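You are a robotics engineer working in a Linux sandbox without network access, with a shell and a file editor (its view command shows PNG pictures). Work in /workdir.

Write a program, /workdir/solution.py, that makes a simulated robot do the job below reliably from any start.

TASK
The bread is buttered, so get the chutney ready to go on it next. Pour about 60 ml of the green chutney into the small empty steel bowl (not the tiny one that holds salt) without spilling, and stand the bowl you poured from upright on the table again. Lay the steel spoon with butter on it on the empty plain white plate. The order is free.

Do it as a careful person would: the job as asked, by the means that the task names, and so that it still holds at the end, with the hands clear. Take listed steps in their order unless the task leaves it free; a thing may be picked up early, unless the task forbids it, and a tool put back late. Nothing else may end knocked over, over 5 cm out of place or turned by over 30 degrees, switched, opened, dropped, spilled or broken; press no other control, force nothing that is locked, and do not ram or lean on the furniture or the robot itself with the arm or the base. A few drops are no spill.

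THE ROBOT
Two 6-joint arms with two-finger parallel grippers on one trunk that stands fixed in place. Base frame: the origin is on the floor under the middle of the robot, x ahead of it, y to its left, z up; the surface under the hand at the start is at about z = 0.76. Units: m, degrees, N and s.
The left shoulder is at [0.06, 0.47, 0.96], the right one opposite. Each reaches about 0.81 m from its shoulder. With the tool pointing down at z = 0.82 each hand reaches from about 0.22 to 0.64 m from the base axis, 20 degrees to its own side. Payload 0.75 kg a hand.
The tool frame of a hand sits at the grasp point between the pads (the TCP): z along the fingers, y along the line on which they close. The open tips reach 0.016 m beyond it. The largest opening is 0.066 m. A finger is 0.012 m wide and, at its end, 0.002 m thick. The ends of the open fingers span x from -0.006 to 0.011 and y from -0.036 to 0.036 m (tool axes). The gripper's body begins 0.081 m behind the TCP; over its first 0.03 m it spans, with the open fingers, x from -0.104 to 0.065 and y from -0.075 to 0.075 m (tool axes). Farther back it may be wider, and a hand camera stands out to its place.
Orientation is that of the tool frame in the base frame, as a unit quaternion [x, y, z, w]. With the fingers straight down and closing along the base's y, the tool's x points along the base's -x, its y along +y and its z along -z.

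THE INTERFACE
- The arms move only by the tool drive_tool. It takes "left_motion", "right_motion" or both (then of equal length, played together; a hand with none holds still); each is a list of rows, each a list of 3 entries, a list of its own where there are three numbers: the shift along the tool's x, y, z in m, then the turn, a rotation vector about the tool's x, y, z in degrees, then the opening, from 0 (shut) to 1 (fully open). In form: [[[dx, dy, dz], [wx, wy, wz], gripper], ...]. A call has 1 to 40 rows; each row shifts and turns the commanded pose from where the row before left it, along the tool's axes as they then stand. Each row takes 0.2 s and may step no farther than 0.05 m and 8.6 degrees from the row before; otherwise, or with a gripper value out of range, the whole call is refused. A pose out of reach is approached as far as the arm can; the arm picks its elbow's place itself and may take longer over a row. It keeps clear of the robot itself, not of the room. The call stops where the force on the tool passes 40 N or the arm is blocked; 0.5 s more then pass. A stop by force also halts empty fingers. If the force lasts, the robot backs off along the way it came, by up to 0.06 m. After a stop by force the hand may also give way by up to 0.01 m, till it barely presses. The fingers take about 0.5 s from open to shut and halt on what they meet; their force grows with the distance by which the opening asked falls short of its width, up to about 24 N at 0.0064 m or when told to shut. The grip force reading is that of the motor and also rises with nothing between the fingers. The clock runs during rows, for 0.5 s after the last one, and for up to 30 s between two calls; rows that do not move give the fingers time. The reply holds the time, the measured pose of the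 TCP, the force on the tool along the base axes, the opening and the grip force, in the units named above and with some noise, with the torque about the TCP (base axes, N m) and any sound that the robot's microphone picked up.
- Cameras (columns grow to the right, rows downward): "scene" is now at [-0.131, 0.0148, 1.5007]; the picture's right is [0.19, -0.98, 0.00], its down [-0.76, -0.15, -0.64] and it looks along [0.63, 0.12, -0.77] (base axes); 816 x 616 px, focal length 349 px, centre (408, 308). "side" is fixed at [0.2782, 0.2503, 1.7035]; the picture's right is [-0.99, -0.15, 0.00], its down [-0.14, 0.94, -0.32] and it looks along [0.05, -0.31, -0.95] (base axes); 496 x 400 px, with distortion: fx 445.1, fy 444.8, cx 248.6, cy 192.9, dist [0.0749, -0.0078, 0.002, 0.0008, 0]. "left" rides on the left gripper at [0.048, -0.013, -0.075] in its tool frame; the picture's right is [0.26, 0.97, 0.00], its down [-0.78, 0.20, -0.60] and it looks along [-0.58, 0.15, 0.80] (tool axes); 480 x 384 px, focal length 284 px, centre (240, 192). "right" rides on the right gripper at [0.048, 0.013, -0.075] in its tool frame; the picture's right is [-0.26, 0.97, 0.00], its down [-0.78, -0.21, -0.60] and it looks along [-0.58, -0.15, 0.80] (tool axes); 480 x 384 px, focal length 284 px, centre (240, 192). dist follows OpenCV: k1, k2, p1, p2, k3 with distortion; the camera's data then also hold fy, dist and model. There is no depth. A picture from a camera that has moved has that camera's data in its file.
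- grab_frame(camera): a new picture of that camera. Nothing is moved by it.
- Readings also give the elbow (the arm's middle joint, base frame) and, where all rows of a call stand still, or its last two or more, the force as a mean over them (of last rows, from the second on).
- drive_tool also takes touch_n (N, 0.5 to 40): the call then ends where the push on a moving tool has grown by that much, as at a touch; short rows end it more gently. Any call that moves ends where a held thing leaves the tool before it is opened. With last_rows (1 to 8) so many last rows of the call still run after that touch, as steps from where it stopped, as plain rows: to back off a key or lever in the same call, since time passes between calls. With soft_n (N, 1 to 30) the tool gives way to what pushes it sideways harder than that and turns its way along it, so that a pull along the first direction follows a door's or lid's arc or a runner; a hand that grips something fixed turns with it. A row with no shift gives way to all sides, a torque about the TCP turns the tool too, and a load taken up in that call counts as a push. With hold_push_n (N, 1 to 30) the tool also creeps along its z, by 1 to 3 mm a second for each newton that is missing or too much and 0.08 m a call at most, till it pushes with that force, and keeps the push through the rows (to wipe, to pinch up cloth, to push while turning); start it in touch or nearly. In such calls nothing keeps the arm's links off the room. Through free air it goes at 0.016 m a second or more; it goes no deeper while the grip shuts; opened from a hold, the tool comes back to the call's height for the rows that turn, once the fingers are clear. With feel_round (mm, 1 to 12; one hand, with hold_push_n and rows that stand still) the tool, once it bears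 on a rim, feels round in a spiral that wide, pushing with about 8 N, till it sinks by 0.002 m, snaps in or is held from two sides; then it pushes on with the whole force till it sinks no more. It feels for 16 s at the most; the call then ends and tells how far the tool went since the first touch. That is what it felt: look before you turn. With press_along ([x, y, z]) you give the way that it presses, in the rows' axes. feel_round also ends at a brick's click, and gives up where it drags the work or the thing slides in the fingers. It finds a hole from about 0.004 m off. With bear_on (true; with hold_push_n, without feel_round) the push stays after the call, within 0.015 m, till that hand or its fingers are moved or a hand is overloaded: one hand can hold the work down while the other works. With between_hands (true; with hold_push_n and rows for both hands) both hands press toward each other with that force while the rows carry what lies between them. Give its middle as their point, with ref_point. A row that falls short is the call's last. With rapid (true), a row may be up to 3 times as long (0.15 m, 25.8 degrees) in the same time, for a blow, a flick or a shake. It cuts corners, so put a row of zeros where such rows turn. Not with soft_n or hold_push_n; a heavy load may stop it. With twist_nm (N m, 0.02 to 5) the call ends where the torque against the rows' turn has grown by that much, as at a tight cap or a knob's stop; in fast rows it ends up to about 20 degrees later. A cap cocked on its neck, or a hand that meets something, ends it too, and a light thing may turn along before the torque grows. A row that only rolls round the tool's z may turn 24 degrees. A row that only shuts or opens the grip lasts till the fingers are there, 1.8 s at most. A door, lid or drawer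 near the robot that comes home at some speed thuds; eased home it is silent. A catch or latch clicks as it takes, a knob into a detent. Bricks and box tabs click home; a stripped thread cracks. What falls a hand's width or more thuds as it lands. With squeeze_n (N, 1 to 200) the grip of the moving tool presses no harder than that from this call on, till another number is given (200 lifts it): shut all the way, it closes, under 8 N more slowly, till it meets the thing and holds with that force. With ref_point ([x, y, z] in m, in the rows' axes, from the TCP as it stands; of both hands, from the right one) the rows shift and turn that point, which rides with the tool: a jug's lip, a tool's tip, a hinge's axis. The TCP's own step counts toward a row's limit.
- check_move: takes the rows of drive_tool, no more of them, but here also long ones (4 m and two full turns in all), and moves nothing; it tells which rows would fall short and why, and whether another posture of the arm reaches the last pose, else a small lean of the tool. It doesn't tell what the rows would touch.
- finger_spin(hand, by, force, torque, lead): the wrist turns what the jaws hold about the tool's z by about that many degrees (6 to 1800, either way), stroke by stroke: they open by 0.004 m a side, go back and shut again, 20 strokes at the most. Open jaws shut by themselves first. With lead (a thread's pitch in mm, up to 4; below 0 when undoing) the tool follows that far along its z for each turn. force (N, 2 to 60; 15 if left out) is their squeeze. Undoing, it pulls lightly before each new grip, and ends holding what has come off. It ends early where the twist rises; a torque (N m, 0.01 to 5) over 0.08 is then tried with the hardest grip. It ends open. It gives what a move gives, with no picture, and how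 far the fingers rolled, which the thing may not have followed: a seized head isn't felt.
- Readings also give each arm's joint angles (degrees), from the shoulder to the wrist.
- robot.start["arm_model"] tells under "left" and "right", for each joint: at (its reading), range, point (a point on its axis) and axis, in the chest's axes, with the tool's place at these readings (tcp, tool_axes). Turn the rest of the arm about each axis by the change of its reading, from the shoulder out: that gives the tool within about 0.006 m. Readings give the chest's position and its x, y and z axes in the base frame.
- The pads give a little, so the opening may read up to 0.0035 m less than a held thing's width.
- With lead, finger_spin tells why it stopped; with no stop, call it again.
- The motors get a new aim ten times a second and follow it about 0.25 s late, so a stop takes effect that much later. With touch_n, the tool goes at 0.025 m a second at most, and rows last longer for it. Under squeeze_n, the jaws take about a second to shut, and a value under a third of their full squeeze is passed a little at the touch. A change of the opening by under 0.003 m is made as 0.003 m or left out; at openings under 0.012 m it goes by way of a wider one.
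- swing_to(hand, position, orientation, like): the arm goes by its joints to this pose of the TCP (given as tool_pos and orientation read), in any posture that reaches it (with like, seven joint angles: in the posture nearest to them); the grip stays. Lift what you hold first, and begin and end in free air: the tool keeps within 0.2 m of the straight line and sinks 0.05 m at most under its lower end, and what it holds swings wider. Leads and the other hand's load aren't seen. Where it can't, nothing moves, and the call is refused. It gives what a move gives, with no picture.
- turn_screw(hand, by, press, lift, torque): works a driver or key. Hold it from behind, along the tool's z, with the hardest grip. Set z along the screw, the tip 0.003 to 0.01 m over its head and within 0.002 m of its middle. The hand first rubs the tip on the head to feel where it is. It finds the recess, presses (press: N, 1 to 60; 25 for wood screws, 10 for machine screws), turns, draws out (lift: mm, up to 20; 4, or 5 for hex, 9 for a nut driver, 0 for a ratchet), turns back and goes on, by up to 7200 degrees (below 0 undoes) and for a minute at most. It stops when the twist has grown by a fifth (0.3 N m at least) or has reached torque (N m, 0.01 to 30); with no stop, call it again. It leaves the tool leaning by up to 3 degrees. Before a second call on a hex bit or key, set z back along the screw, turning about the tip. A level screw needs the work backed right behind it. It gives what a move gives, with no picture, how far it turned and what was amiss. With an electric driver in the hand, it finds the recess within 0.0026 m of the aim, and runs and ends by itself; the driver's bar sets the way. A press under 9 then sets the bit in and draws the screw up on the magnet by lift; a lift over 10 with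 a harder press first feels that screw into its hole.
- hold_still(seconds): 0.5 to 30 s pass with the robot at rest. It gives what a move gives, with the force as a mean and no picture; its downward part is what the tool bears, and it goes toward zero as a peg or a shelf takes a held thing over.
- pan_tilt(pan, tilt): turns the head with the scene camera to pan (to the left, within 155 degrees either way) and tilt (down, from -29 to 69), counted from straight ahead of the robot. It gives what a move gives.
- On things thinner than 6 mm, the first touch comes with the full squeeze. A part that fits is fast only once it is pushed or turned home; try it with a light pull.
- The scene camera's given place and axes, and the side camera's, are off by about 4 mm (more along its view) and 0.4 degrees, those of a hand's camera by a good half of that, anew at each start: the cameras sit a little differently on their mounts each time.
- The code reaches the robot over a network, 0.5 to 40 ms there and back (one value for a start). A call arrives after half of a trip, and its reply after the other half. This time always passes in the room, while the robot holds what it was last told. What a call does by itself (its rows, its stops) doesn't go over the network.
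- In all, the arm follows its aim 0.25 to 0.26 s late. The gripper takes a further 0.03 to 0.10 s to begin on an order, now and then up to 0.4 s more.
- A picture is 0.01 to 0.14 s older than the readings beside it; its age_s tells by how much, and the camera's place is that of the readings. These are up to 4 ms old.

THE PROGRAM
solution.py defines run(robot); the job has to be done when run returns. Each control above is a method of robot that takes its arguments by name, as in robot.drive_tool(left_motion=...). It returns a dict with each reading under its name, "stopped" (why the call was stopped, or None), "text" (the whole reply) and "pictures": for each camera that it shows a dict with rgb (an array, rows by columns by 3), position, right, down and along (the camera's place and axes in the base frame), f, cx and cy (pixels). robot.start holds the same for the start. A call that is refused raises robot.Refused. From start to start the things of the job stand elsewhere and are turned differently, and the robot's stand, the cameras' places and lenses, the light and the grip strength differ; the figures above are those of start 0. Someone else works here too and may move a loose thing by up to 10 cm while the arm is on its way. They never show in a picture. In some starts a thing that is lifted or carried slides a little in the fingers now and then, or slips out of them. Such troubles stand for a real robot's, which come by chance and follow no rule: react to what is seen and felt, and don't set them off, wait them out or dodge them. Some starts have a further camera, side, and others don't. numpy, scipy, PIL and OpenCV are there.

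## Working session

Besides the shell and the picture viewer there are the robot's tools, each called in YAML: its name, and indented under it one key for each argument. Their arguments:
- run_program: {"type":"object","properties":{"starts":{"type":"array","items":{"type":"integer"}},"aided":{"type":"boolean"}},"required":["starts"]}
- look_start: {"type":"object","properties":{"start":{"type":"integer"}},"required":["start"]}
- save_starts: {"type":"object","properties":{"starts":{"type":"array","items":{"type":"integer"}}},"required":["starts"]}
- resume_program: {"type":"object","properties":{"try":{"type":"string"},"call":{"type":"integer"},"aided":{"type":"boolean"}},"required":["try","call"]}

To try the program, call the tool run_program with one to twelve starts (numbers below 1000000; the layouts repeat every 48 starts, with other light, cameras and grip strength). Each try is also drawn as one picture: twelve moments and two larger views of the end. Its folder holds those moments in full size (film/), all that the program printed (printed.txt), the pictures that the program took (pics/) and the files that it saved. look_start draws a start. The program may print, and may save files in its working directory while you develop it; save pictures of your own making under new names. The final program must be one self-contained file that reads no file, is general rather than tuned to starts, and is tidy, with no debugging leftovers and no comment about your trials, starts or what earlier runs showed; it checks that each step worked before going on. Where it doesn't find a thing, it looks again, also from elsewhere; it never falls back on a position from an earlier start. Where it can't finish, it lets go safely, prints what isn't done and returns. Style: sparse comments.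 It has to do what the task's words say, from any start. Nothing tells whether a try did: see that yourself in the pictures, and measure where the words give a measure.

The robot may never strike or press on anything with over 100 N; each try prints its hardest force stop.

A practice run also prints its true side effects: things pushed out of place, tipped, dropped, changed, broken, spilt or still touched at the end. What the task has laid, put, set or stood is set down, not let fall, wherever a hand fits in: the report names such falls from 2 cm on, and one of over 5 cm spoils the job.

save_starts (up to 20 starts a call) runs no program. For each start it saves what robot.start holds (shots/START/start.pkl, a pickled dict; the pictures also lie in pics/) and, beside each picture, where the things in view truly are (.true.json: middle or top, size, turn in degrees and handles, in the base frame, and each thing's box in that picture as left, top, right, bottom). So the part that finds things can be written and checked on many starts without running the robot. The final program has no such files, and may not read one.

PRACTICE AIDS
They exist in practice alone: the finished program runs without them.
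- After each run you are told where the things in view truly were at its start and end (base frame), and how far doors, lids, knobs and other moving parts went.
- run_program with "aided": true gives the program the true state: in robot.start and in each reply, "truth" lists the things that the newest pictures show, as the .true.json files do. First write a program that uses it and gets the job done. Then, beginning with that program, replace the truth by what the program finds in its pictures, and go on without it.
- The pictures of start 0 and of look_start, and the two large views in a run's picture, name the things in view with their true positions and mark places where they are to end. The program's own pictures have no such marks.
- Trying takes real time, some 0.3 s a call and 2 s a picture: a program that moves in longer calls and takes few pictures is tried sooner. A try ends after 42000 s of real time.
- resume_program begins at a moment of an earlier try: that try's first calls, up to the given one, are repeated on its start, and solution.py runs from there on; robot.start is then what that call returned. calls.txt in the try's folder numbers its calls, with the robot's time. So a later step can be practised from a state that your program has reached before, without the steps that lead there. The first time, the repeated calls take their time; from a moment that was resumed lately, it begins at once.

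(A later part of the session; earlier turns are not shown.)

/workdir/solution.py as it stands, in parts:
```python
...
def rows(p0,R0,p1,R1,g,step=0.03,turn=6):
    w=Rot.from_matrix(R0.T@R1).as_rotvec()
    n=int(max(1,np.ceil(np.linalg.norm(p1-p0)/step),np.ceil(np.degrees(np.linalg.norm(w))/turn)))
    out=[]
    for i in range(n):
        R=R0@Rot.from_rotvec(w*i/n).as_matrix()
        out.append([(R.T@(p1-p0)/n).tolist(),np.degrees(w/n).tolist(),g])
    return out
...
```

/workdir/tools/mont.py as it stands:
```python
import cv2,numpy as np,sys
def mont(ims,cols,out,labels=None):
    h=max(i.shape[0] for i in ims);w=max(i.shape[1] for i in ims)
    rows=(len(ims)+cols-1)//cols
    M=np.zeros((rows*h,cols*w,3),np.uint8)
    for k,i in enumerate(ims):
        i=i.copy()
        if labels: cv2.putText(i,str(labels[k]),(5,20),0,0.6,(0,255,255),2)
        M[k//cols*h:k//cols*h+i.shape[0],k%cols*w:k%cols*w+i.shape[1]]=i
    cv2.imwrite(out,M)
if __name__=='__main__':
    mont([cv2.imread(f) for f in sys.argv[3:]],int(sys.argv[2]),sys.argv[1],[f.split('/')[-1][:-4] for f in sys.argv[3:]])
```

View /workdir/out/a.png

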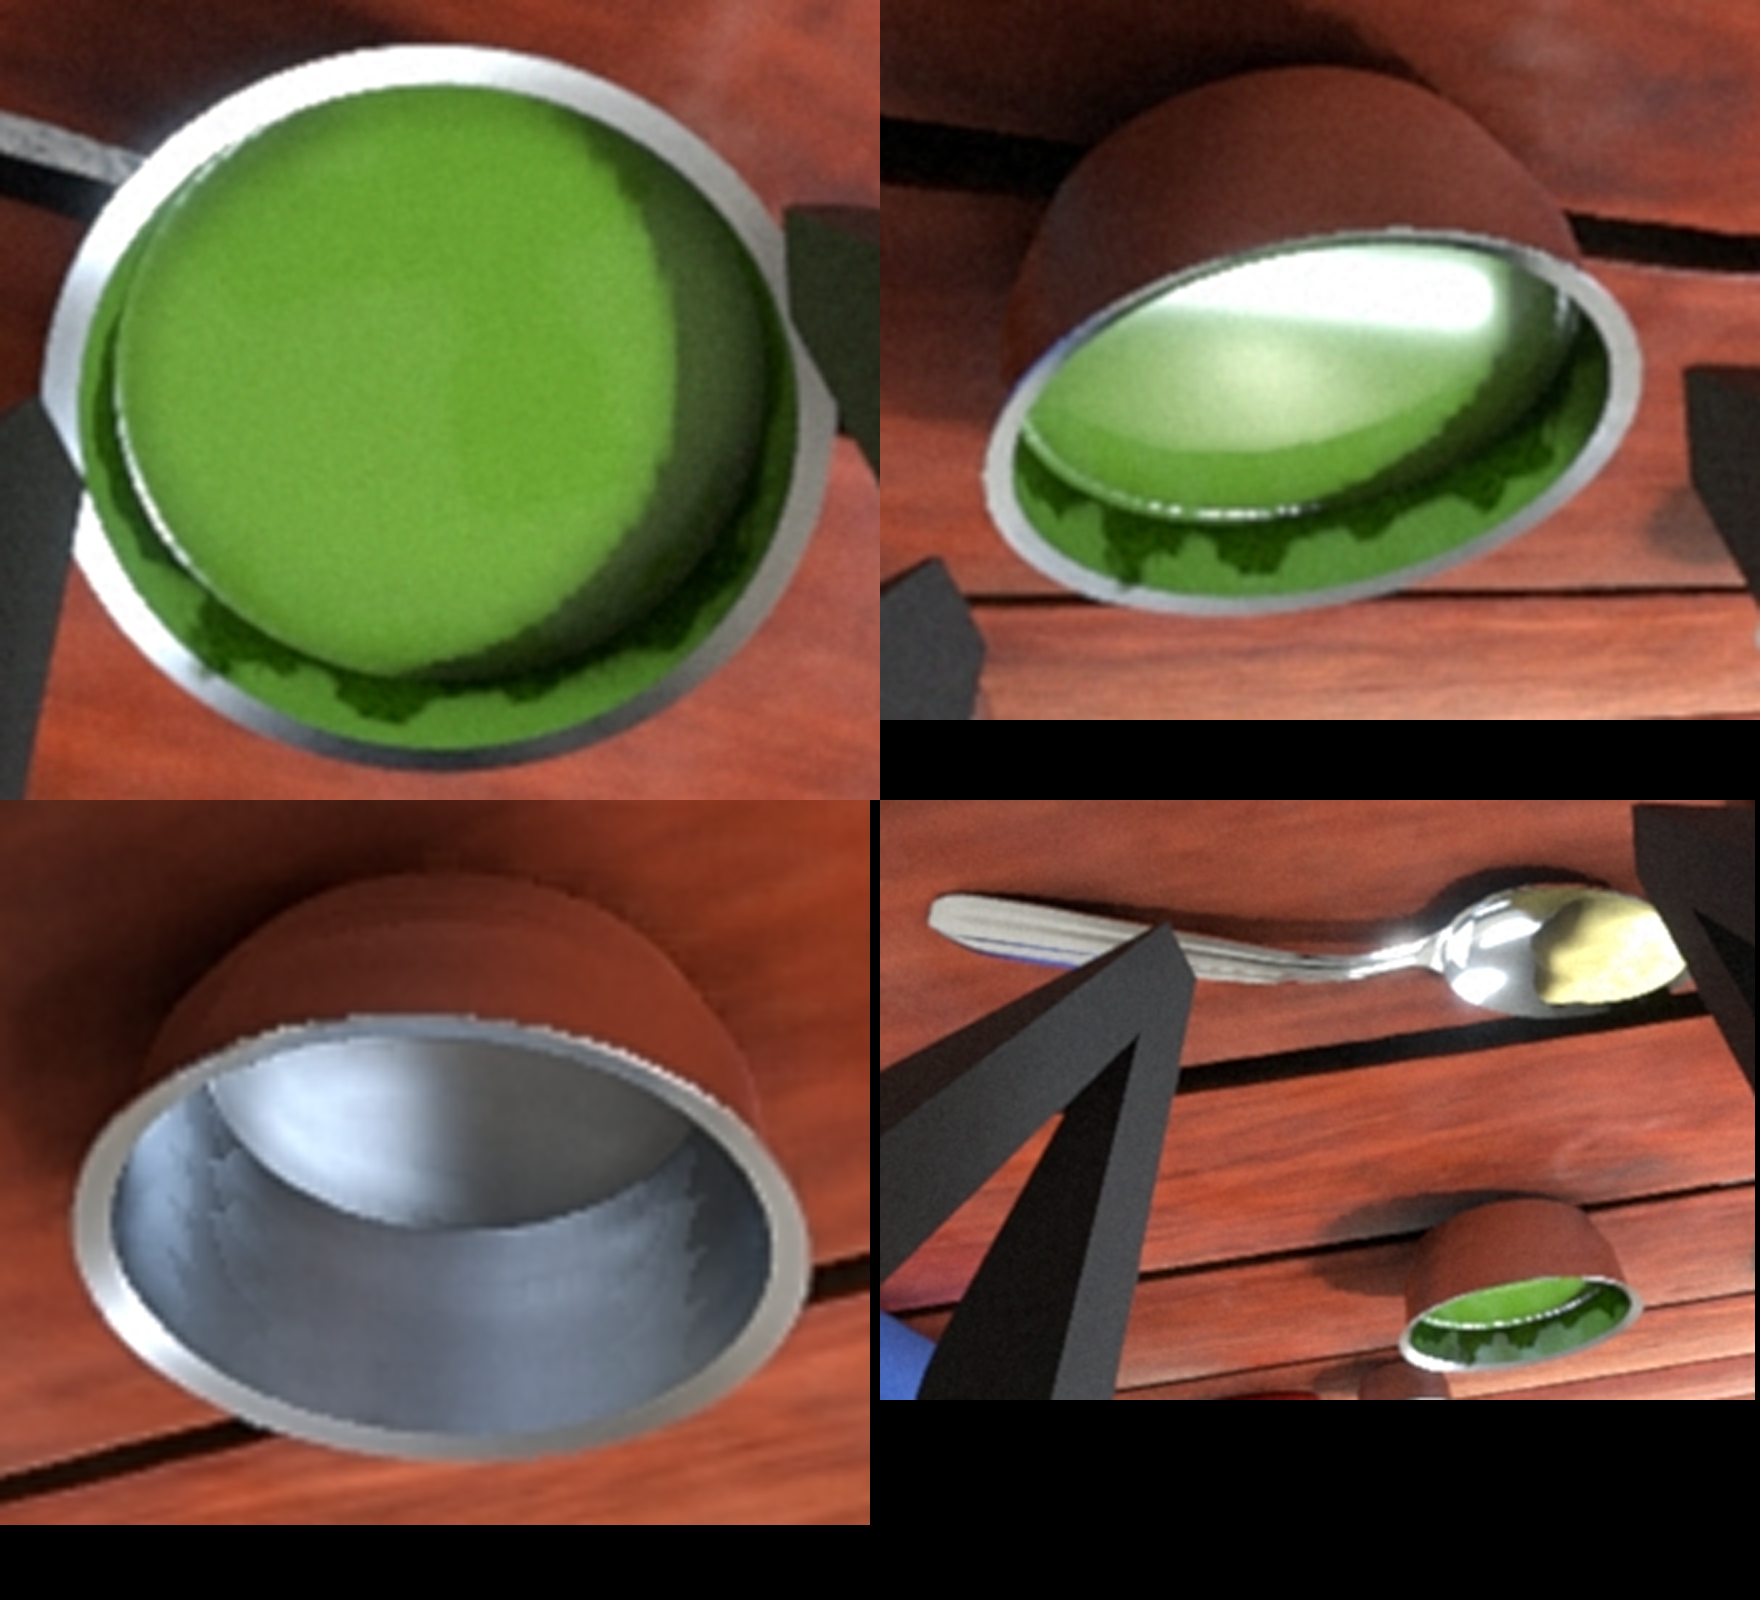

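```bash
cd /workdir; cat > tools/vis.py <<'E'
import numpy as np, cv2, json
from scipy.optimize import least_squares
from scipy.spatial.transform import Rotation as Rot
def load(path):
    d=json.load(open(path+'.json')); d['rgb']=cv2.imread(path+'.png')[:,:,::-1].copy()
    return d
def axes(d):
    A=np.array([d['right'],d['down'],d['along']],float).T
    U,_,V=np.linalg.svd(A); return U@V
def proj(d,P):
    Q=(np.asarray(P)-np.array(d['position']))@axes(d)
    return Q[...,:2]/Q[...,2:]*d['f']+[d['cx'],d['cy']]
def circle(c,n,r,N=72):
    n=n/np.linalg.norm(n); a=np.cross([0,1,0],n); a/=np.linalg.norm(a); b=np.cross(n,a)
    t=np.arange(N)*2*np.pi/N
    return c+r*(np.cos(t)[:,None]*a+np.sin(t)[:,None]*b)
def onplane(d,uv,c,n):
    uv=np.asarray(uv,float)
    r=np.c_[(uv-[d['cx'],d['cy']])/d['f'],np.ones(len(uv))]@axes(d).T
    o=np.array(d['position'])
    return o+r*(((c-o)@n)/(r@n))[:,None]
E
cat > tools/g1.py <<'E'
import sys; sys.path.insert(0,'tools')
from vis import *
P='runs/003_start0/pics/'
def pts(l,ox,oy,x0,y0,s): return (np.array(l,float)-[ox,oy]+0.5)/s+[x0,y0]
def fit(d,sets,c0,R0,name):
    # sets: (points, r0, dz0, free r, free dz)
    def res(x):
        c=x[:3]; n=np.array([x[3],x[4],1]); n/=np.linalg.norm(n); out=[];k=5
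        for p,r,dz,fr,fz in sets:
            if fr: r=x[k];k+=1
            if fz: dz=x[k];k+=1
            cc=c+n*dz
            out+=list(np.linalg.norm(onplane(d,p,cc,n)-cc,axis=1)-r)
        return np.array(out)*1000
    x0=list(c0)+[0,0]
    for p,r,dz,fr,fz in sets:
        if fr:x0.append(r)
        if fz:x0.append(dz)
    s=least_squares(res,x0)
    print(name,np.round(s.x[:3],4),np.round(np.degrees(s.x[3:5]),2),np.round(s.x[5:],4),'rms',np.std(s.fun))
d=load(P+'009_right')
q=lambda l:pts(l,0,0,135,50,4)
outer=q([(440,44),(300,70),(180,135),(80,240),(45,360),(100,620),(200,705),(330,760),(440,771),(600,738),(740,640),(820,500),(835,410),(770,215),(680,125),(560,62)])
inner=q([(450,84),(330,104),(215,160),(120,255),(82,370),(95,500),(170,630),(300,725),(440,750),(600,712),(720,620),(785,500),(798,400),(755,250),(660,150),(560,100)])
liq=q([(165,215),(125,290),(113,370),(125,470),(170,555),(250,635),(400,683),(520,668),(640,618),(730,520),(767,400),(745,280)])
fit(d,[(outer,.0495,0,0,0),(inner,.045,-.001,1,1),(liq,.042,-.02,1,1)],[.489,-.192,.804],None,'009')
d=load(P+'011_right')
q=lambda l:pts(l,880,0,130,10,4)
outer=q([(1400,226),(1280,238),(1150,285),(1050,355),(990,440),(988,500),(1030,565),(1120,605),(1230,616),(1380,592),(1520,530),(1610,450),(1642,365),(1610,285),(1520,238)])
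inner=q([(1018,440),(1020,500),(1060,555),(1140,588),(1240,597),(1380,572),(1500,520),(1585,445),(1610,370),(1580,300)])
liq=q([(1020,432),(1080,485),(1160,513),(1250,522),(1350,505),(1450,462),(1530,405),(1575,330)])
bot=q([(1310,65),(1220,80),(1140,118),(1075,180),(1400,80),(1470,115)])
fit(d,[(outer,.0495,0,0,0),(inner,.045,-.001,1,1),(liq,.042,-.02,1,1),(bot,.037,-.044,1,0)],[.489,-.192,.804],None,'011')
d=load(P+'022_left')
q=lambda l:pts(l,0,800,165,100,5.8)
outer=q([(410,1013),(280,1027),(170,1072),(95,1140),(72,1220),(105,1310),(200,1395),(340,1447),(480,1461),(620,1437),(740,1380),(800,1300),(808,1250),(770,1150),(680,1080),(550,1028)])
inner=q([(160,1105),(118,1170),(112,1230),(145,1305),(230,1378),(350,1422),(480,1436),(610,1413),(710,1365),(765,1295),(772,1240),(740,1165)])
bot=q([(212,1088),(260,1160),(340,1210),(450,1232),(550,1220),(630,1187),(692,1135)])
obot=q([(440,872),(340,885),(260,928),(540,885),(630,930)])
fit(d,[(outer,.0388,0,0,0),(inner,.035,-.001,1,1),(bot,.03,-.033,1,1),(obot,.03,-.036,1,0)],[.553,.001,.796],None,'022')
E
python3 tools/g1.py
```

```text
009 [ 0.4874 -0.1971  0.802 ] [2.45 3.3 ] [ 0.0454 -0.0012  0.0447 -0.0156] rms 0.4793255927728303
011 [ 0.4895 -0.1996  0.7929] [0.63 3.41] [ 0.0454 -0.0019  0.0452 -0.0179  0.0341] rms 0.7033687605999682
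022 [5.562e-01 2.000e-04 7.947e-01] [0.33 1.51] [ 0.0353 -0.0017  0.0297 -0.0297  0.0256] rms 0.3987528269460037
```

```bash
cd /workdir; mkdir -p src; cat > src/lib0.py <<'E'
import numpy as np, cv2, json, pickle
from scipy.spatial.transform import Rotation as Rot
from scipy.optimize import least_squares
from scipy.ndimage import map_coordinates
np.set_printoptions(precision=4,suppress=True,linewidth=200)
UP=np.array([0,0,1.])
SH={'left':np.array([0.06,0.47,0.96]),'right':np.array([0.06,-0.47,0.96])}
def unit(v): return np.asarray(v,float)/np.linalg.norm(v)
def turn(axis,deg): return Rot.from_rotvec(unit(axis)*np.radians(deg)).as_matrix()
def head(az): return np.array([np.cos(np.radians(az)),np.sin(np.radians(az)),0])
def azim(v): return np.degrees(np.arctan2(v[1],v[0]))
def toolR(az,pitch,roll=0): return turn(UP,az)@turn([0,1,0],-pitch)@np.diag([-1.,1,-1])@turn(UP,roll)
def rotvec(R): return Rot.from_matrix(R).as_rotvec()
class Cam:
    def __init__(s,d):
        s.rgb=np.asarray(d['rgb']); s.o=np.array(d['position'],float)
        U,_,V=np.linalg.svd(np.array([d['right'],d['down'],d['along']],float).T); s.A=U@V
        s.f=d['f']; s.c=np.array([d['cx'],d['cy']])-0.5
    def px(s,P):
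        Q=(np.asarray(P)-s.o)@s.A
        return Q[...,:2]/np.maximum(Q[...,2:],1e-3)*s.f+s.c
    def rays(s,uv):
        uv=np.asarray(uv,float)
        return np.concatenate([(uv-s.c)/s.f,np.ones(uv.shape[:-1]+(1,))],-1)@s.A.T
    def hit(s,uv,c,n=UP):
        r=s.rays(uv); return s.o+r*(((c-s.o)@n)/(r@n))[...,None]
def ring(c,n,r,N=90):
    n=unit(n); a=unit(np.cross([0,1,0],n)); b=np.cross(n,a); t=np.arange(N)*2*np.pi/N
    return c+r*(np.cos(t)[:,None]*a+np.sin(t)[:,None]*b)
def sample(im,uv): return map_coordinates(im,[uv[...,1],uv[...,0]],order=1,mode='constant',cval=np.nan)
def redness(rgb):
    f=cv2.GaussianBlur(rgb.astype(np.float32),(0,0),0.7)
    return (f[...,0]-f[...,1])/(f[...,0]+f[...,1]+20)
def fit_rim(cam,c,r,n=UP,search=60):
    red=np.clip(redness(cam.rgb),0.05,0.25)
    best=(-1,)
    for k in(0.88,0.94,1,1.06,1.13):
        cc=cam.o+(c-cam.o)*k
        a=cam.px(ring(cc,n,r*1.07,48));b=cam.px(ring(cc,n,r*0.94,48))
        g=np.arange(-search,search+1,2.); S=np.stack(np.meshgrid(g,g),-1).reshape(-1,1,2)
        sc=np.nan_to_num(sample(red,a+S)-sample(red,b+S)).mean(1)
        i=sc.argmax()
        if sc[i]>best[0]: best=(sc[i],cc,S[i,0])
    _,cc,sh=best
    cc=cam.o+unit(cam.rays(cam.px(cc)+sh))*np.linalg.norm(cc-cam.o)
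    f=cam.rgb.astype(np.float32)
    rd=redness(cam.rgb)
    x=np.r_[cc,0,0]; e1=unit(np.cross([0,1,0],n)); e2=np.cross(n,e1)
    N=lambda x:unit(n+x[3]*e1+x[4]*e2)
    for w in(10,6,3,2.5):
        uv=cam.px(ring(x[:3],N(x),r,120)); t=np.roll(uv,-1,0)-np.roll(uv,1,0); nm=np.c_[t[:,1],-t[:,0]]; nm/=np.linalg.norm(nm,axis=1)[:,None]
        if ((uv-uv.mean(0))*nm).sum()<0: nm=-nm
        s=np.arange(-w-1.5,w+1.51,0.25)
        L=uv[:,None]+s[:,None]*nm[:,None]
        p=np.clip(sample(rd,L),0.0,0.35)
        d=np.nan_to_num(p[:,12:]-p[:,:-12]); j=d.argmax(1); ok=d.max(1)>0.12
        E=L[np.arange(120),j+6][ok]
        if ok.sum()<15: return None
        def res(x):
            P=cam.hit(E,x[:3],N(x)); Q=x[:3]+(P-x[:3])*(r/np.linalg.norm(P-x[:3],axis=1))[:,None]
            return np.r_[((cam.px(Q)-E)*nm[ok]).sum(1),x[3:]/0.1]
        sol=least_squares(res,x,loss='cauchy',f_scale=max(0.5,w/6),x_scale=[.001,.001,.001,.01,.01]); x=sol.x
    return x[:3],N(x),(np.abs(sol.fun[:-2])<1).sum()/120,best[0]
class Bot:
    def __init__(s,robot):
        s.robot=robot; s.r=robot.start; s.cmd={h:s.pose(h) for h in SH}; s.g={h:1. for h in SH}
        s.T={t['name']:t for t in robot.start.get('truth',[])}
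    def pose(s,h): return np.array(s.r[h+'_tool_pos']),Rot.from_quat(s.r[h+'_orientation']).as_matrix()
    def truth(s,r):
        for t in r.get('truth',[]): s.T[t['name']]=t
    def follow(s,h,poses,**kw):
        for i in range(0,len(poses),40):
            p,R=s.cmd[h]; rows=[]
            for q,Q in poses[i:i+40]:
                rows.append([(R.T@(q-p)).tolist(),np.degrees(rotvec(R.T@Q)).tolist(),s.g[h]]); p,R=q,Q
            s.r=s.robot.drive_tool(**{h+'_motion':rows},**kw); s.cmd[h]=(p,R)
            if s.r['stopped']:
                print('STOP',s.r['stopped']); s.cmd[h]=s.pose(h); return False
        return True
    def line(s,h,p1,R1,step=0.03,deg=6,**kw):
        p0,R0=s.cmd[h]; w=rotvec(R0.T@R1); p1=np.array(p1,float)
        n=int(max(1,np.ceil(np.linalg.norm(p1-p0)/step),np.ceil(np.degrees(np.linalg.norm(w))/deg)))
        return s.follow(h,[(p0+(p1-p0)*k/n,R0@Rot.from_rotvec(w*k/n).as_matrix()) for k in range(1,n+1)],**kw)
    def settle(s,h,p,R,tol=0.001,n=4):
        for i in range(n):
            q,Q=s.pose(h); e=p-q
            if np.linalg.norm(e)<tol: break
            s.line(h,s.cmd[h][0]+0.8*e,Rot.from_rotvec(0.5*rotvec(R@Q.T)).as_matrix()@s.cmd[h][1])
        q,Q=s.pose(h); print('settled',i,q-p,np.degrees(rotvec(Q@R.T)),'cmd off',s.cmd[h][0]-q)
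    def grip(s,h,g,**kw):
        s.g[h]=g; s.follow(h,[s.cmd[h]],**kw); print('grip',s.r[h+'_grip_width'],s.r[h+'_gripper_force'],s.r['time_s'])
    def look(s,c):
        r=s.robot.grab_frame(camera=c); s.truth(r); return Cam(r['pictures'][c])
    def say(s,h,tag=''): print(tag,s.r['time_s'],s.r[h+'_tool_pos'],s.r[h+'_joint angles'],s.r[h+'_wrist_force'],s.r[h+'_grip_width'])
E
python3 - <<'E'
import sys,time; sys.path.insert(0,'/workdir/src'); sys.path.insert(0,'/workdir/tools')
from lib0 import *
from vis import load
P='/workdir/runs/003_start0/pics/'
for f,c,r in [('007_right',[.489,-.192,.804],.0495),('009_right',[.489,-.192,.804],.0495),('011_right',[.489,-.192,.804],.0495),('016_right',[.489,-.192,.804],.0495),('000_right',[.489,-.192,.804],.0495),('020_left',[.553,.001,.796],.0388),('022_left',[.553,.001,.796],.0388),('000_left',[.553,.001,.796],.0388)]:
    t=time.time();o=fit_rim(Cam(load(P+f)),np.array(c),r)
    print(f,o[0]-c,np.degrees(o[1][:2]),o[2:],time.time()-t)
E
```

```text
007_right [-0.0063 -0.0071 -0.0037] [2.3803 2.3887] (np.float64(0.9583333333333334), np.float32(0.18934643)) 0.09511232376098633
009_right [-0.0018 -0.0061 -0.0013] [3.9513 1.8941] (np.float64(0.7), np.float32(0.16055417)) 0.08989477157592773
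011_right [-0.0001 -0.0085 -0.0104] [0.8661 2.7119] (np.float64(0.975), np.float32(0.18597548)) 0.09030318260192871
016_right [ 0.0008 -0.0067 -0.0102] [0.385  3.5334] (np.float64(0.8416666666666667), np.float32(0.11194679)) 0.09162163734436035
000_right [-0.0197 -0.0088  0.0057] [4.0308 2.9834] (np.float64(0.975), np.float32(0.18899424)) 0.08761715888977051
020_left [-0.0004 -0.0001  0.0018] [1.1993 1.7059] (np.float64(0.9916666666666667), np.float32(0.17969243)) 0.08616113662719727
022_left [0.0019 0.0002 0.0001] [0.7105 1.629 ] (np.float64(0.9833333333333333), np.float32(0.18937552)) 0.08610773086547852
000_left [-0.0072 -0.0015  0.0012] [1.8311 2.1673] (np.float64(0.7916666666666666), np.float32(0.14847557)) 0.09016704559326172
```

```bash
cd /workdir; cat > src/e2.py <<'E'
SRC='steel bowl of green chutney'; DIP='small steel dip bowl'
def align(a,b):
    w=np.cross(a,b); s=np.linalg.norm(w)
    return np.eye(3) if s<1e-9 else Rot.from_rotvec(w/s*np.arctan2(s,a@b)).as_matrix()
def run(robot):
    b=Bot(robot); h='right'; phi=40
    B=np.array(b.T[SRC]['centre'])+[0,0,.022]; D=np.array(b.T[DIP]['centre'])+[0,0,.018]
    b.line('left',[0.3,0.25,1.0],toolR(-45,20))
    side=-1
    az=azim(B-SH[h]); az=azim(B+side*0.046*head(az+90)-SH[h])
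    R=toolR(az,phi)
    p=B-0.07*R[:,2]+0.025*UP
    b.line(h,p+0.08*UP,R); b.line(h,p,R); b.say(h)
    c,n,q,_=fit_rim(b.look(h),B,.0495); print('rim',c-B,np.degrees(n),q)
    R=align(UP,n)@R
    g=c+side*0.046*R[:,1]+0.006*n
    b.g[h]=0.5
    b.line(h,g+0.035*n,R); b.line(h,g+0.005*n,R,step=0.006); b.settle(h,g,R); b.say(h)
    b.look(h)
    b.line('left',B+[-0.10,0.17,0.09],toolR(-60,25)); b.look('left')
    print(b.T[SRC])
    b.grip(h,0,squeeze_n=200); b.look(h); b.look('left'); print(b.T[SRC])
    b.line(h,b.cmd[h][0]+0.06*UP,b.cmd[h][1],step=0.006); b.say(h)
    cam=b.look(h); b.look('left'); print(b.T[SRC])
    b.robot.hold_still(seconds=2); b.look('left'); print(b.T[SRC])
    b.line(h,b.cmd[h][0]-0.06*UP,b.cmd[h][1],step=0.006); b.say(h); b.look('left'); print(b.T[SRC])
    b.grip(h,0.5); b.look('left'); print(b.T[SRC])
    b.line(h,b.cmd[h][0]+0.08*UP,b.cmd[h][1],step=0.01)
    b.line(h,[0.33,-0.1,0.98],toolR(50,30))
    b.line('left',[0.33,0.1,1.0],toolR(-70,50)); b.look('left')
    b.line(h,[0.33,-0.1,0.98],toolR(50,30,-80)); b.look('left')
E
cat src/lib0.py src/e2.py > solution.py
```

```text
(no output)
```

run_program:
  starts: [0]
  aided: true

```text
start 0: the program ran to its end; ended at 34 s after 31 calls; force stops 0; side effects: none; picture: runs/004_start0/film.png
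truly, at the start (base frame, m): steel bowl of green chutney middle [0.489, -0.192, 0.782], turned -155.0 degrees; small steel dip bowl middle [0.553, 0.001, 0.778], turned -32.0 degrees; plank table top [0.47, -0.1, 0.76], turned -90.0 degrees; steel butter spoon middle [0.303, -0.231, 0.766], turned 77.0 degrees; side plate middle [0.36, 0.165, 0.77], turned -90.0 degrees; butter-smeared bread slice middle [0.312, -0.033, 0.786]; bread slice middle [0.298, -0.038, 0.773]; speckled side plate middle [0.296, -0.041, 0.769], turned -90.0 degrees; tomato slice middle [0.358, 0.343, 0.774], turned -15.0 degrees; tomato slice middle [0.364, 0.352, 0.767], turned -7.0 degrees; tomato slice middle [0.295, 0.36, 0.767], turned 33.0 degrees; block of soft butter middle [0.635, 0.261, 0.777]; steel plate of salad slices middle [0.34, 0.405, 0.769], turned -90.0 degrees; tomato slice middle [0.325, 0.413, 0.768], turned 171.0 degrees; steel butter dish middle [0.635, 0.26, 0.767], turned -90.0 degrees; cucumber slice middle [0.399, 0.428, 0.766], turned 156.0 degrees
truly, at the end (base frame, m): steel bowl of green chutney middle [0.493, -0.197, 0.782], turned -156.0 degrees; small steel dip bowl middle [0.553, 0.001, 0.778], turned -32.0 degrees; plank table top [0.47, -0.1, 0.76], turned -90.0 degrees; steel butter spoon middle [0.303, -0.231, 0.766], turned 77.0 degrees; side plate middle [0.36, 0.165, 0.77], turned -90.0 degrees; butter-smeared bread slice middle [0.312, -0.033, 0.786]; bread slice middle [0.298, -0.038, 0.773]; speckled side plate middle [0.296, -0.041, 0.769], turned -90.0 degrees; tomato slice middle [0.358, 0.343, 0.774], turned -15.0 degrees; tomato slice middle [0.364, 0.352, 0.767], turned -7.0 degrees; tomato slice middle [0.295, 0.36, 0.767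], turned 33.0 degrees; steel plate of salad slices middle [0.34, 0.405, 0.769], turned -90.0 degrees; tomato slice middle [0.325, 0.413, 0.768], turned 171.0 degrees; cucumber slice middle [0.399, 0.428, 0.766], turned 156.0 degrees; block of soft butter middle [0.635, 0.261, 0.777]; steel butter dish middle [0.635, 0.26, 0.767], turned -90.0 degrees
truly, parts that move: tomato ketchup bottle flip lid turns from 0 (shut) to 150 (open) degrees: -0 at the start, -0 to -0 on the way, -0 at the end; lunch box lid turns from 0 (shut) to 105 (open) degrees: -0 at the start, -0 to -0 on the way, -0 at the end; dial turns from 0 (shut) to 355 (open) degrees: 0 at the start, 0 to 0 on the way, 0 at the end
 5.8 [0.4514, -0.2124, 0.8939] [35.5, 10.7, 0.0, 120.9, -32.4, 9.4, 38.4] [1.8, 4.0, 5.5] 0.0659
rim [ 0.0064 -0.0164 -0.0082] [ 0.2747  4.1601 57.1439] 0.6083333333333333
settled 3 [0.002  0.0003 0.0009] [ 0.1135 -0.1655 -0.0314] cmd off [-0.0011 -0.0024 -0.0033]
 11.9 [0.5189, -0.2483, 0.8055] [26.6, 28.7, 0.0, 111.9, -56.2, 2.4, 52.9] [-3.3, -1.3, 3.3] 0.0331
{'name': 'steel bowl of green chutney', 'centre': [0.489, -0.192, 0.782], 'size': [0.1, 0.098, 0.044], 'yaw': -155.0, 'tilt': 0, 'foot_top_z': [0.76, 0.804]}
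grip 0.0063 23.9 15.6
{'name': 'steel bowl of green chutney', 'centre': [0.491, -0.194, 0.783], 'size': [0.1, 0.098, 0.044], 'yaw': -156.0, 'tilt': 1, 'foot_top_z': [0.759, 0.806]}
 18.1 [0.511, -0.2523, 0.8409] [26.7, 22.7, 0.0, 111.8, -13.5, 10.3, 10.0] [-1.6, -1.4, -12.8] 0.0051
{'name': 'steel bowl of green chutney', 'centre': [0.494, -0.21, 0.806], 'size': [0.1, 0.098, 0.044], 'yaw': -157.0, 'tilt': 19, 'foot_top_z': [0.767, 0.845]}
{'name': 'steel bowl of green chutney', 'centre': [0.495, -0.21, 0.807], 'size': [0.1, 0.098, 0.044], 'yaw': -157.0, 'tilt': 20, 'foot_top_z': [0.769, 0.846]}
 23.4 [0.5176, -0.25, 0.8078] [26.6, 28.1, 0.0, 112.4, -56.3, 2.8, 54.0] [-8.8, -5.4, 10.1] 0.0059
{'name': 'steel bowl of green chutney', 'centre': [0.493, -0.196, 0.784], 'size': [0.1, 0.098, 0.044], 'yaw': -156.0, 'tilt': 3, 'foot_top_z': [0.758, 0.81]}
grip 0.0329 0.1 24.3
{'name': 'steel bowl of green chutney', 'centre': [0.493, -0.197, 0.782], 'size': [0.1, 0.098, 0.044], 'yaw': -156.0, 'tilt': 0, 'foot_top_z': [0.76, 0.805]}
```

```bash
cd /workdir; cat > tools/show.py <<'E'
import sys,glob,os; sys.path.insert(0,'/workdir/tools')
from mont import *
# show.py run cols scale [patterns...]
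run=glob.glob(f'/workdir/runs/{sys.argv[1]}*')[0]; cols=int(sys.argv[2]); sc=float(sys.argv[3])
fs=[]
for p in (sys.argv[4:] or ['']):
    fs+=[f for f in sorted(glob.glob(f'{run}/pics/*{p}*.png')) if p.startswith('000') or not os.path.basename(f).startswith('000')]
mont([cv2.resize(cv2.imread(f),None,fx=sc,fy=sc,interpolation=cv2.INTER_CUBIC if sc>1 else cv2.INTER_AREA) for f in fs],cols,'/workdir/out/a.png',[os.path.basename(f)[:-4] for f in fs])
print(len(fs))
E
python3 tools/show.py 004 4 1
```

```text
12
```

View /workdir/out/a.png

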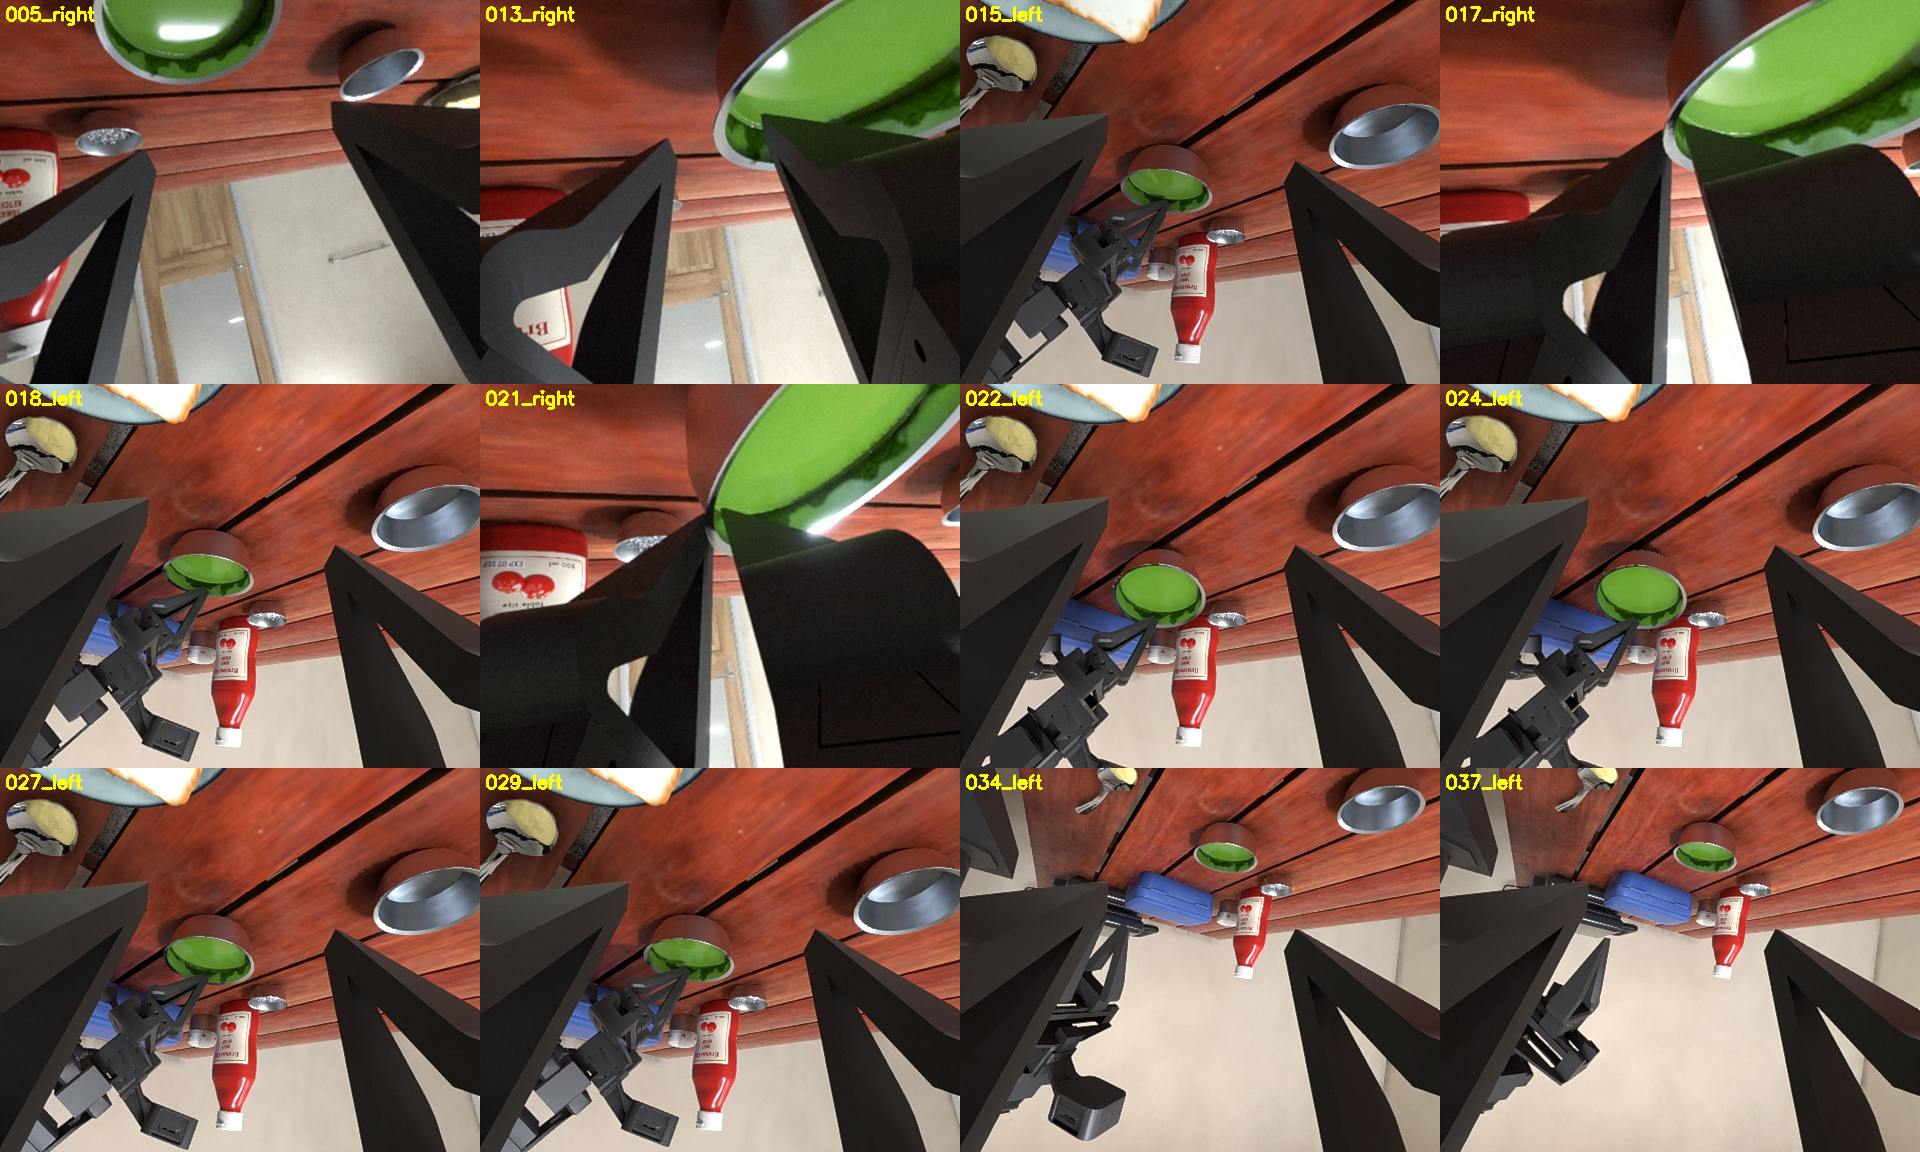

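```bash
cd /workdir; cat > src/e3.py <<'E'
SRC='steel bowl of green chutney'; DIP='small steel dip bowl'
def align(a,b):
    w=np.cross(a,b); s=np.linalg.norm(w)
    return np.eye(3) if s<1e-9 else Rot.from_rotvec(w/s*np.arctan2(s,a@b)).as_matrix()
def rimgrasp(pitch,lean,depth,side=-1):
    # bowl frame, rim centre at origin; returns TCP pose with the wrist toward -x
    R=turn([1,0,0],-side*lean)@toolR(0,pitch)
    tip=R@[0.006,0,0.016]
    k=depth/-R[2,2]
    cross=tip-k*R[:,2]
    mid=tip-0.6*k*R[:,2]
    p=np.array([-mid[0],side*0.047-cross[1],-depth-tip[2]])
    w=p-0.2*R[:,2]
    Z=turn(UP,180-azim(w))
    return Z@p,Z@R
def in_tool(b,h,c,n):
    p,R=b.pose(h); return R.T@(c-p),R.T@n
def run(robot):
    b=Bot(robot); h='right'
    b.line('left',[0.3,0.25,1.0],toolR(-45,20))
    B=np.array(b.T[SRC]['centre'])+[0,0,.022]
    b.line('left',B+[-0.04,0.15,0.07],toolR(-62,30))
    for pitch,lean,depth in [(0,20,.014),(0,15,.020),(30,20,.014),(45,20,.014),(30,25,.010),(0,10,.028)]:
        print('====',pitch,lean,depth)
        B=np.array(b.T[SRC]['centre'])+[0,0,.022]
        az=azim(B-SH[h]); Z=turn(UP,az)
        g,G=rimgrasp(pitch,lean,depth)
        R=Z@G; b.g[h]=1
        axis=R@unit([-0.70,-0.1,0.72]); campos=R@[0.048,0.013,-0.075]
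        p=B-0.17*axis-campos; p[2]=max(p[2],0.85)
        b.line(h,b.cmd[h][0]*[1,1,0]+[0,0,max(0.88,b.cmd[h][0][2])],b.cmd[h][1]); b.line(h,p,R); b.say(h)
        c,n,q,_=fit_rim(b.look(h),B,.0495); print('rim',c-B,np.degrees(n),q)
        A=align(UP,n)@Z; R=A@G; p=c+A@g
        b.g[h]=0.5
        b.line(h,p+0.035*n,R); b.line(h,p+0.004*n,R,step=0.006); b.settle(h,p,R); b.say(h)
        o=fit_rim(b.look(h),c,.0495,n,search=20); print('plan',-G.T@g,G.T@UP,'seen',in_tool(b,h,*o[:2]),o[2])
        b.grip(h,0,squeeze_n=200); b.look('left'); print(b.T[SRC]['centre'],b.T[SRC]['tilt'])
        p0=b.cmd[h][0]
        b.line(h,p0+0.05*UP,b.cmd[h][1],step=0.006); b.say(h)
        p1,R1=b.pose(h)
        o=fit_rim(b.look(h),p1-R1@G.T@g,.0495,R1@G.T@UP,search=30); print('held',in_tool(b,h,*o[:2]),o[2])
        b.look('left'); print(b.T[SRC]['centre'],b.T[SRC]['tilt'],b.T[SRC]['yaw'])
        b.line(h,p0,b.cmd[h][1],step=0.006)
        b.grip(h,0.5)
        b.line(h,b.cmd[h][0]+0.05*UP,b.cmd[h][1],step=0.01); b.look('left')
E
cat src/lib0.py src/e3.py > solution.py; python3 -c "
from solution import *
for a in [(0,20,.014),(30,20,.014),(45,20,.014)]:
    g,G=rimgrasp(*a); print(g,g-0.2*G[:,2]);print(G)"
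```

```text
[-0.0476 -0.0035  0.001 ] [-0.1159  0.      0.189 ]
[[ 0.0518  0.9384  0.3416]
 [ 0.9987 -0.0486 -0.0177]
 [ 0.      0.342  -0.9397]]
[-0.0336 -0.0339  0.0018] [-0.1448  0.      0.1646]
[[-0.4578  0.6939  0.5559]
 [ 0.7548  0.6337 -0.1694]
 [-0.4698  0.342  -0.8138]]
[-0.0251 -0.04    0.0006] [-0.1692 -0.      0.1335]
[[-0.4467  0.531   0.72  ]
 [ 0.5991  0.7752 -0.2001]
 [-0.6645  0.342  -0.6645]]
```

run_program:
  starts: [0]
  aided: true

```text
start 0: the program ran to its end; ended at 104 s after 111 calls; force stops 0; side effects: none; picture: runs/005_start0/film.png
truly, at the start (base frame, m): steel bowl of green chutney middle [0.489, -0.192, 0.782], turned -155.0 degrees; small steel dip bowl middle [0.553, 0.001, 0.778], turned -32.0 degrees; plank table top [0.47, -0.1, 0.76], turned -90.0 degrees; steel butter spoon middle [0.303, -0.231, 0.766], turned 77.0 degrees; side plate middle [0.36, 0.165, 0.77], turned -90.0 degrees; butter-smeared bread slice middle [0.312, -0.033, 0.786]; bread slice middle [0.298, -0.038, 0.773]; speckled side plate middle [0.296, -0.041, 0.769], turned -90.0 degrees; tomato slice middle [0.358, 0.343, 0.774], turned -15.0 degrees; tomato slice middle [0.364, 0.352, 0.767], turned -7.0 degrees; tomato slice middle [0.295, 0.36, 0.767], turned 33.0 degrees; block of soft butter middle [0.635, 0.261, 0.777]; steel plate of salad slices middle [0.34, 0.405, 0.769], turned -90.0 degrees; tomato slice middle [0.325, 0.413, 0.768], turned 171.0 degrees; steel butter dish middle [0.635, 0.26, 0.767], turned -90.0 degrees; cucumber slice middle [0.399, 0.428, 0.766], turned 156.0 degrees
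truly, at the end (base frame, m): steel bowl of green chutney middle [0.515, -0.199, 0.782], turned 175.0 degrees; small steel dip bowl middle [0.553, 0.001, 0.778], turned -32.0 degrees; plank table top [0.47, -0.1, 0.76], turned -90.0 degrees; steel butter spoon middle [0.303, -0.231, 0.766], turned 77.0 degrees; side plate middle [0.36, 0.165, 0.77], turned -90.0 degrees; butter-smeared bread slice middle [0.312, -0.033, 0.786]; bread slice middle [0.298, -0.038, 0.773]; speckled side plate middle [0.296, -0.041, 0.769], turned -90.0 degrees; tiny steel salt bowl middle [0.652, -0.255, 0.774], turned -90.0 degrees; tomato ketchup bottle middle [0.675, -0.35, 0.858], turned -98.0 degrees; tomato ketchup bottle flip lid middle [0.675, -0.35, 0.96], turned to -0.0 degrees (shut 0.0, open 150.0); lunch box lid middle [0.53, -0.523, 0.827], turned to -0.0 degrees (shut 0.0, open 105.0); lunch box middle [0.53, -0.52, 0.782], turned -2.0 degrees; dial middle [0.69, -0.48, 0.808], turned to 0.0 degrees (shut 0.0, open 355.0); kitchen timer middle [0.69, -0.48, 0.777], turned -90.0 degrees; block of soft butter middle [0.635, 0.261, 0.777]
truly, parts that move: tomato ketchup bottle flip lid turns from 0 (shut) to 150 (open) degrees: -0 at the start, -0 to -0 on the way, -0 at the end; lunch box lid turns from 0 (shut) to 105 (open) degrees: -0 at the start, -0 to -0 on the way, -0 at the end; dial turns from 0 (shut) to 355 (open) degrees: 0 at the start, 0 to 0 on the way, 0 at the end
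 -0.204, 0.811] 3 -173.0
grip 0.0329 0.1 53.4
==== 45 20 0.014
 57.1 [0.4321, -0.1802, 0.8583] [47.3, 18.4, 0.0, 123.4, -104.6, 23.5, 156.1] [4.4, 0.8, 4.7] 0.0657
rim [ 0.0102 -0.0113  0.0082] [-2.0867  3.5077 57.1502] 0.7333333333333333
settled 3 [ 0.0007 -0.0005  0.0006] [-0.1286 -0.0864 -0.1326] cmd off [-0.0037  0.0003 -0.0066]
 63.1 [0.5183, -0.2549, 0.8163] [30.6, 28.3, 0.0, 118.4, -135.9, 20.1, 171.6] [0.2, -1.2, 4.4] 0.0329
plan [0.0132 0.0442 0.0105] [-0.6645  0.342  -0.6645] seen (array([0.0177, 0.0473, 0.0182]), array([-0.6541,  0.3332, -0.679 ])) 0.36666666666666664
grip 0.0053 24.5 64.1
[0.509, -0.197, 0.783] 1
 66.4 [0.5117, -0.2565, 0.8423] [30.9, 23.0, 0.0, 118.5, -116.6, 15.9, 151.4] [5.9, 5.0, -11.1] 0.0051
held (array([0.0181, 0.0437, 0.0223]), array([-0.6348,  0.4097, -0.6551])) 0.36666666666666664
[0.504, -0.201, 0.805] 6 -175.0
grip 0.0333 0.2 69.7
==== 30 25 0.01
 73.6 [0.4308, -0.1714, 0.8503] [46.3, 19.5, 0.0, 116.5, -62.3, 20.2, 127.8] [-8.4, -9.5, 1.3] 0.0659
rim [ 0.011  -0.0132  0.    ] [-1.5967  4.4295 57.102 ] 0.9666666666666667
settled 2 [-0.0001 -0.0005 -0.0002] [-0.0083  0.243  -0.0302] cmd off [-0.0012  0.0011 -0.004 ]
 78.2 [0.5038, -0.258, 0.8123] [30.5, 26.2, 0.0, 115.2, -82.0, 12.4, 133.2] [-8.6, -4.6, 5.9] 0.0331
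plan [0.0137 0.0426 0.0217] [-0.4532  0.4226 -0.7849] seen (array([0.0166, 0.0437, 0.0253]), array([-0.4602,  0.4197, -0.7823])) 0.38333333333333336
grip 0.0042 24.3 79.2
[0.511, -0.198, 0.784] 3
 81.6 [0.497, -0.2611, 0.8376] [30.5, 21.7, 0.0, 114.8, -53.3, 15.1, 103.6] [-0.7, -2.2, -9.4] 0.0042
held (array([0.0119, 0.0425, 0.0283]), array([-0.4647,  0.4033, -0.7883])) 0.35
[0.508, -0.203, 0.81] 1 -179.0
grip 0.0333 0.1 84.9
==== 0 10 0.028
 90.1 [0.4778, -0.1405, 0.8527] [39.1, 35.6, 0.0, 77.9, -2.6, 56.7, 103.3] [-15.7, -14.1, -1.2] 0.0659
rim [ 0.002  -0.0043 -0.0025] [ 1.9104  2.342  57.216 ] 0.925
settled 3 [-0.0002 -0.0014 -0.0026] [-0.1557 -0.0089  0.1026] cmd off [-0.0033 -0.0002 -0.0015]
 96.1 [0.4771, -0.2296, 0.7889] [30.7, 34.9, 0.0, 93.2, -2.5, 44.8, 95.5] [7.0, 3.6, 2.7] 0.0331
plan [ 0.006   0.0463 -0.0043] [ 0.      0.1736 -0.9848] seen (array([0.007 , 0.0456, 0.0006]), array([ 0.0294,  0.2053, -0.9783])) 0.225
grip 0.0044 23.9 97.1
[0.514, -0.201, 0.783] 2
 99.4 [0.4666, -0.2352, 0.8166] [30.9, 31.5, 0.0, 92.7, -2.6, 51.8, 95.5] [-3.4, -1.4, -10.9] 0.0042
held (array([ 0.0035,  0.0459, -0.0034]), array([ 0.0015,  0.169 , -0.9856])) 0.15
[0.504, -0.208, 0.808] 2 174.0
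grip 0.0333 0.0 102.7
```

```bash
cd /workdir; head -30 runs/005_start0/printed.txt; ls runs/005_start0/pics/*.png | xargs -n1 basename | tr '\n' ' '; python3 - <<'E'
import glob,sys; sys.path.insert(0,'tools')
from mont import *
fs=[f for f in sorted(glob.glob('runs/005_start0/pics/*.png')) if '/000' not in f]
sel=[fs[6*k+j] for k in (0,2,3,5) for j in (0,1,3,4)]
mont([cv2.imread(f) for f in sel],4,'out/a.png',[f[-13:-4] for f in sel])
E
```

```text
==== 0 20 0.014
 8.7 [0.439, -0.1395, 0.853] [42.7, 26.0, 0.0, 96.7, -6.4, 38.4, 106.5] [-11.8, -10.5, 3.1] 0.0659
rim [ 0.0031 -0.0065 -0.0041] [ 1.4107  3.1066 57.1941] 0.925
settled 3 [-0.0025 -0.0017 -0.0022] [-0.2231  0.5183 -0.247 ] cmd off [ 0.0022  0.0005 -0.0001]
 14.5 [0.4516, -0.229, 0.8012] [32.8, 26.6, 0.0, 107.5, -5.4, 29.3, 97.0] [-10.4, -5.1, 3.6] 0.0331
plan [0.006  0.0442 0.0172] [ 0.      0.342  -0.9397] seen (array([0.0104, 0.0461, 0.0165]), array([-0.0116,  0.3615, -0.9323])) 0.31666666666666665
grip 0.0038 24.1 15.4
[0.493, -0.198, 0.788] 9
 17.8 [0.4466, -0.232, 0.8323] [32.7, 22.8, 0.0, 106.0, -4.2, 37.1, 95.7] [-2.5, 0.0, -12.8] 0.0038
held (array([0.0007, 0.0431, 0.0212]), array([ 0.0735,  0.3428, -0.9365])) 0.15833333333333333
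[0.488, -0.202, 0.818] 7 -163.0
grip 0.0329 0.0 21.1
==== 0 15 0.02
 25.4 [0.4595, -0.1373, 0.8513] [41.0, 30.8, 0.0, 87.7, -4.3, 46.8, 105.0] [-14.2, -13.4, 0.0] 0.0657
rim [ 0.0023 -0.0054 -0.0028] [ 1.7443  2.7926 57.2011] 0.925
settled 2 [-0.0002  0.0003 -0.    ] [ 0.3489 -0.1773 -0.104 ] cmd off [-0.0023 -0.0044 -0.0066]
 30.0 [0.4646, -0.2274, 0.7991] [31.8, 30.1, 0.0, 100.6, -3.4, 37.0, 95.7] [4.9, 3.2, 5.9] 0.0329
plan [0.006  0.0454 0.0075] [ 0.      0.2588 -0.9659] seen (array([0.0094, 0.0445, 0.0088]), array([-0.03  ,  0.2833, -0.9585])) 0.275
grip 0.0038 23.8 31.0
[0.503, -0.197, 0.786] 8
 33.3 [0.4547, -0.2353, 0.823] [31.7, 26.9, 0.0, 100.0, -3.2, 44.4, 95.3] [-1.8, -0.6, -13.1] 0.0036
held (array([0.0054, 0.0461, 0.0034]), array([-0.0327,  0.1395, -0.9897])) 0.16666666666666666
[0.493, -0.205, 0.811] 5 -166.0
grip 0.0327 0.0 36.6
==== 30 20 0.014
 41.3 [0.4268, -0.1745, 0.8455] [46.4, 20.1, 0.0, 114.8, -51.5, 23.1, 112.7] [9.0, 9.0, -3.3] 0.0657
rim [ 0.0096 -0.0128 -0.0018] [-1.1248  4.4266 57.1135] 0.9583333333333334
settled 3 [ 0.0007 -0.0002 -0.0006] [ 0.1983 -0.0328 -0.2217] cmd off [-0.0023  0.0005 -0.0051]
 46.8 [0.5032, -0.2572, 0.8068] [30.9, 27.2, 0.0, 113.1, -65.6, 14.3, 112.1] [-2.3, -2.2, 1.9] 0.0327
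plan [0.0111 0.0442 0.0144] [-0.4698  0.342  -0.8138] seen (array([0.0143, 0.0444, 0.0173]), array([-0.4812,  0.343 , -0.8067])) 0.3333333333333333
000_left.png 000_right.png 000_scene.png 000_side.png 006_right.png 014_right.png 016_left.png 019_right.png 020_left.png 025_left.png 028_right.png 034_right.png 036_left.png 038_right.png 039_left.png 044_left.png 048_right.png 055_right.png 057_left.png 059_right.png 060_left.png 065_left.png 068_right.png 076_right.png 079_left.png 081_right.png 082_left.png 087_left.png 090_right.png 096_right.png 098_left.png 101_right.png 102_left.png 107_left.png 110_right.png 118_right.png 120_left.png 123_right.png 124_left.png 128_left.png 
```

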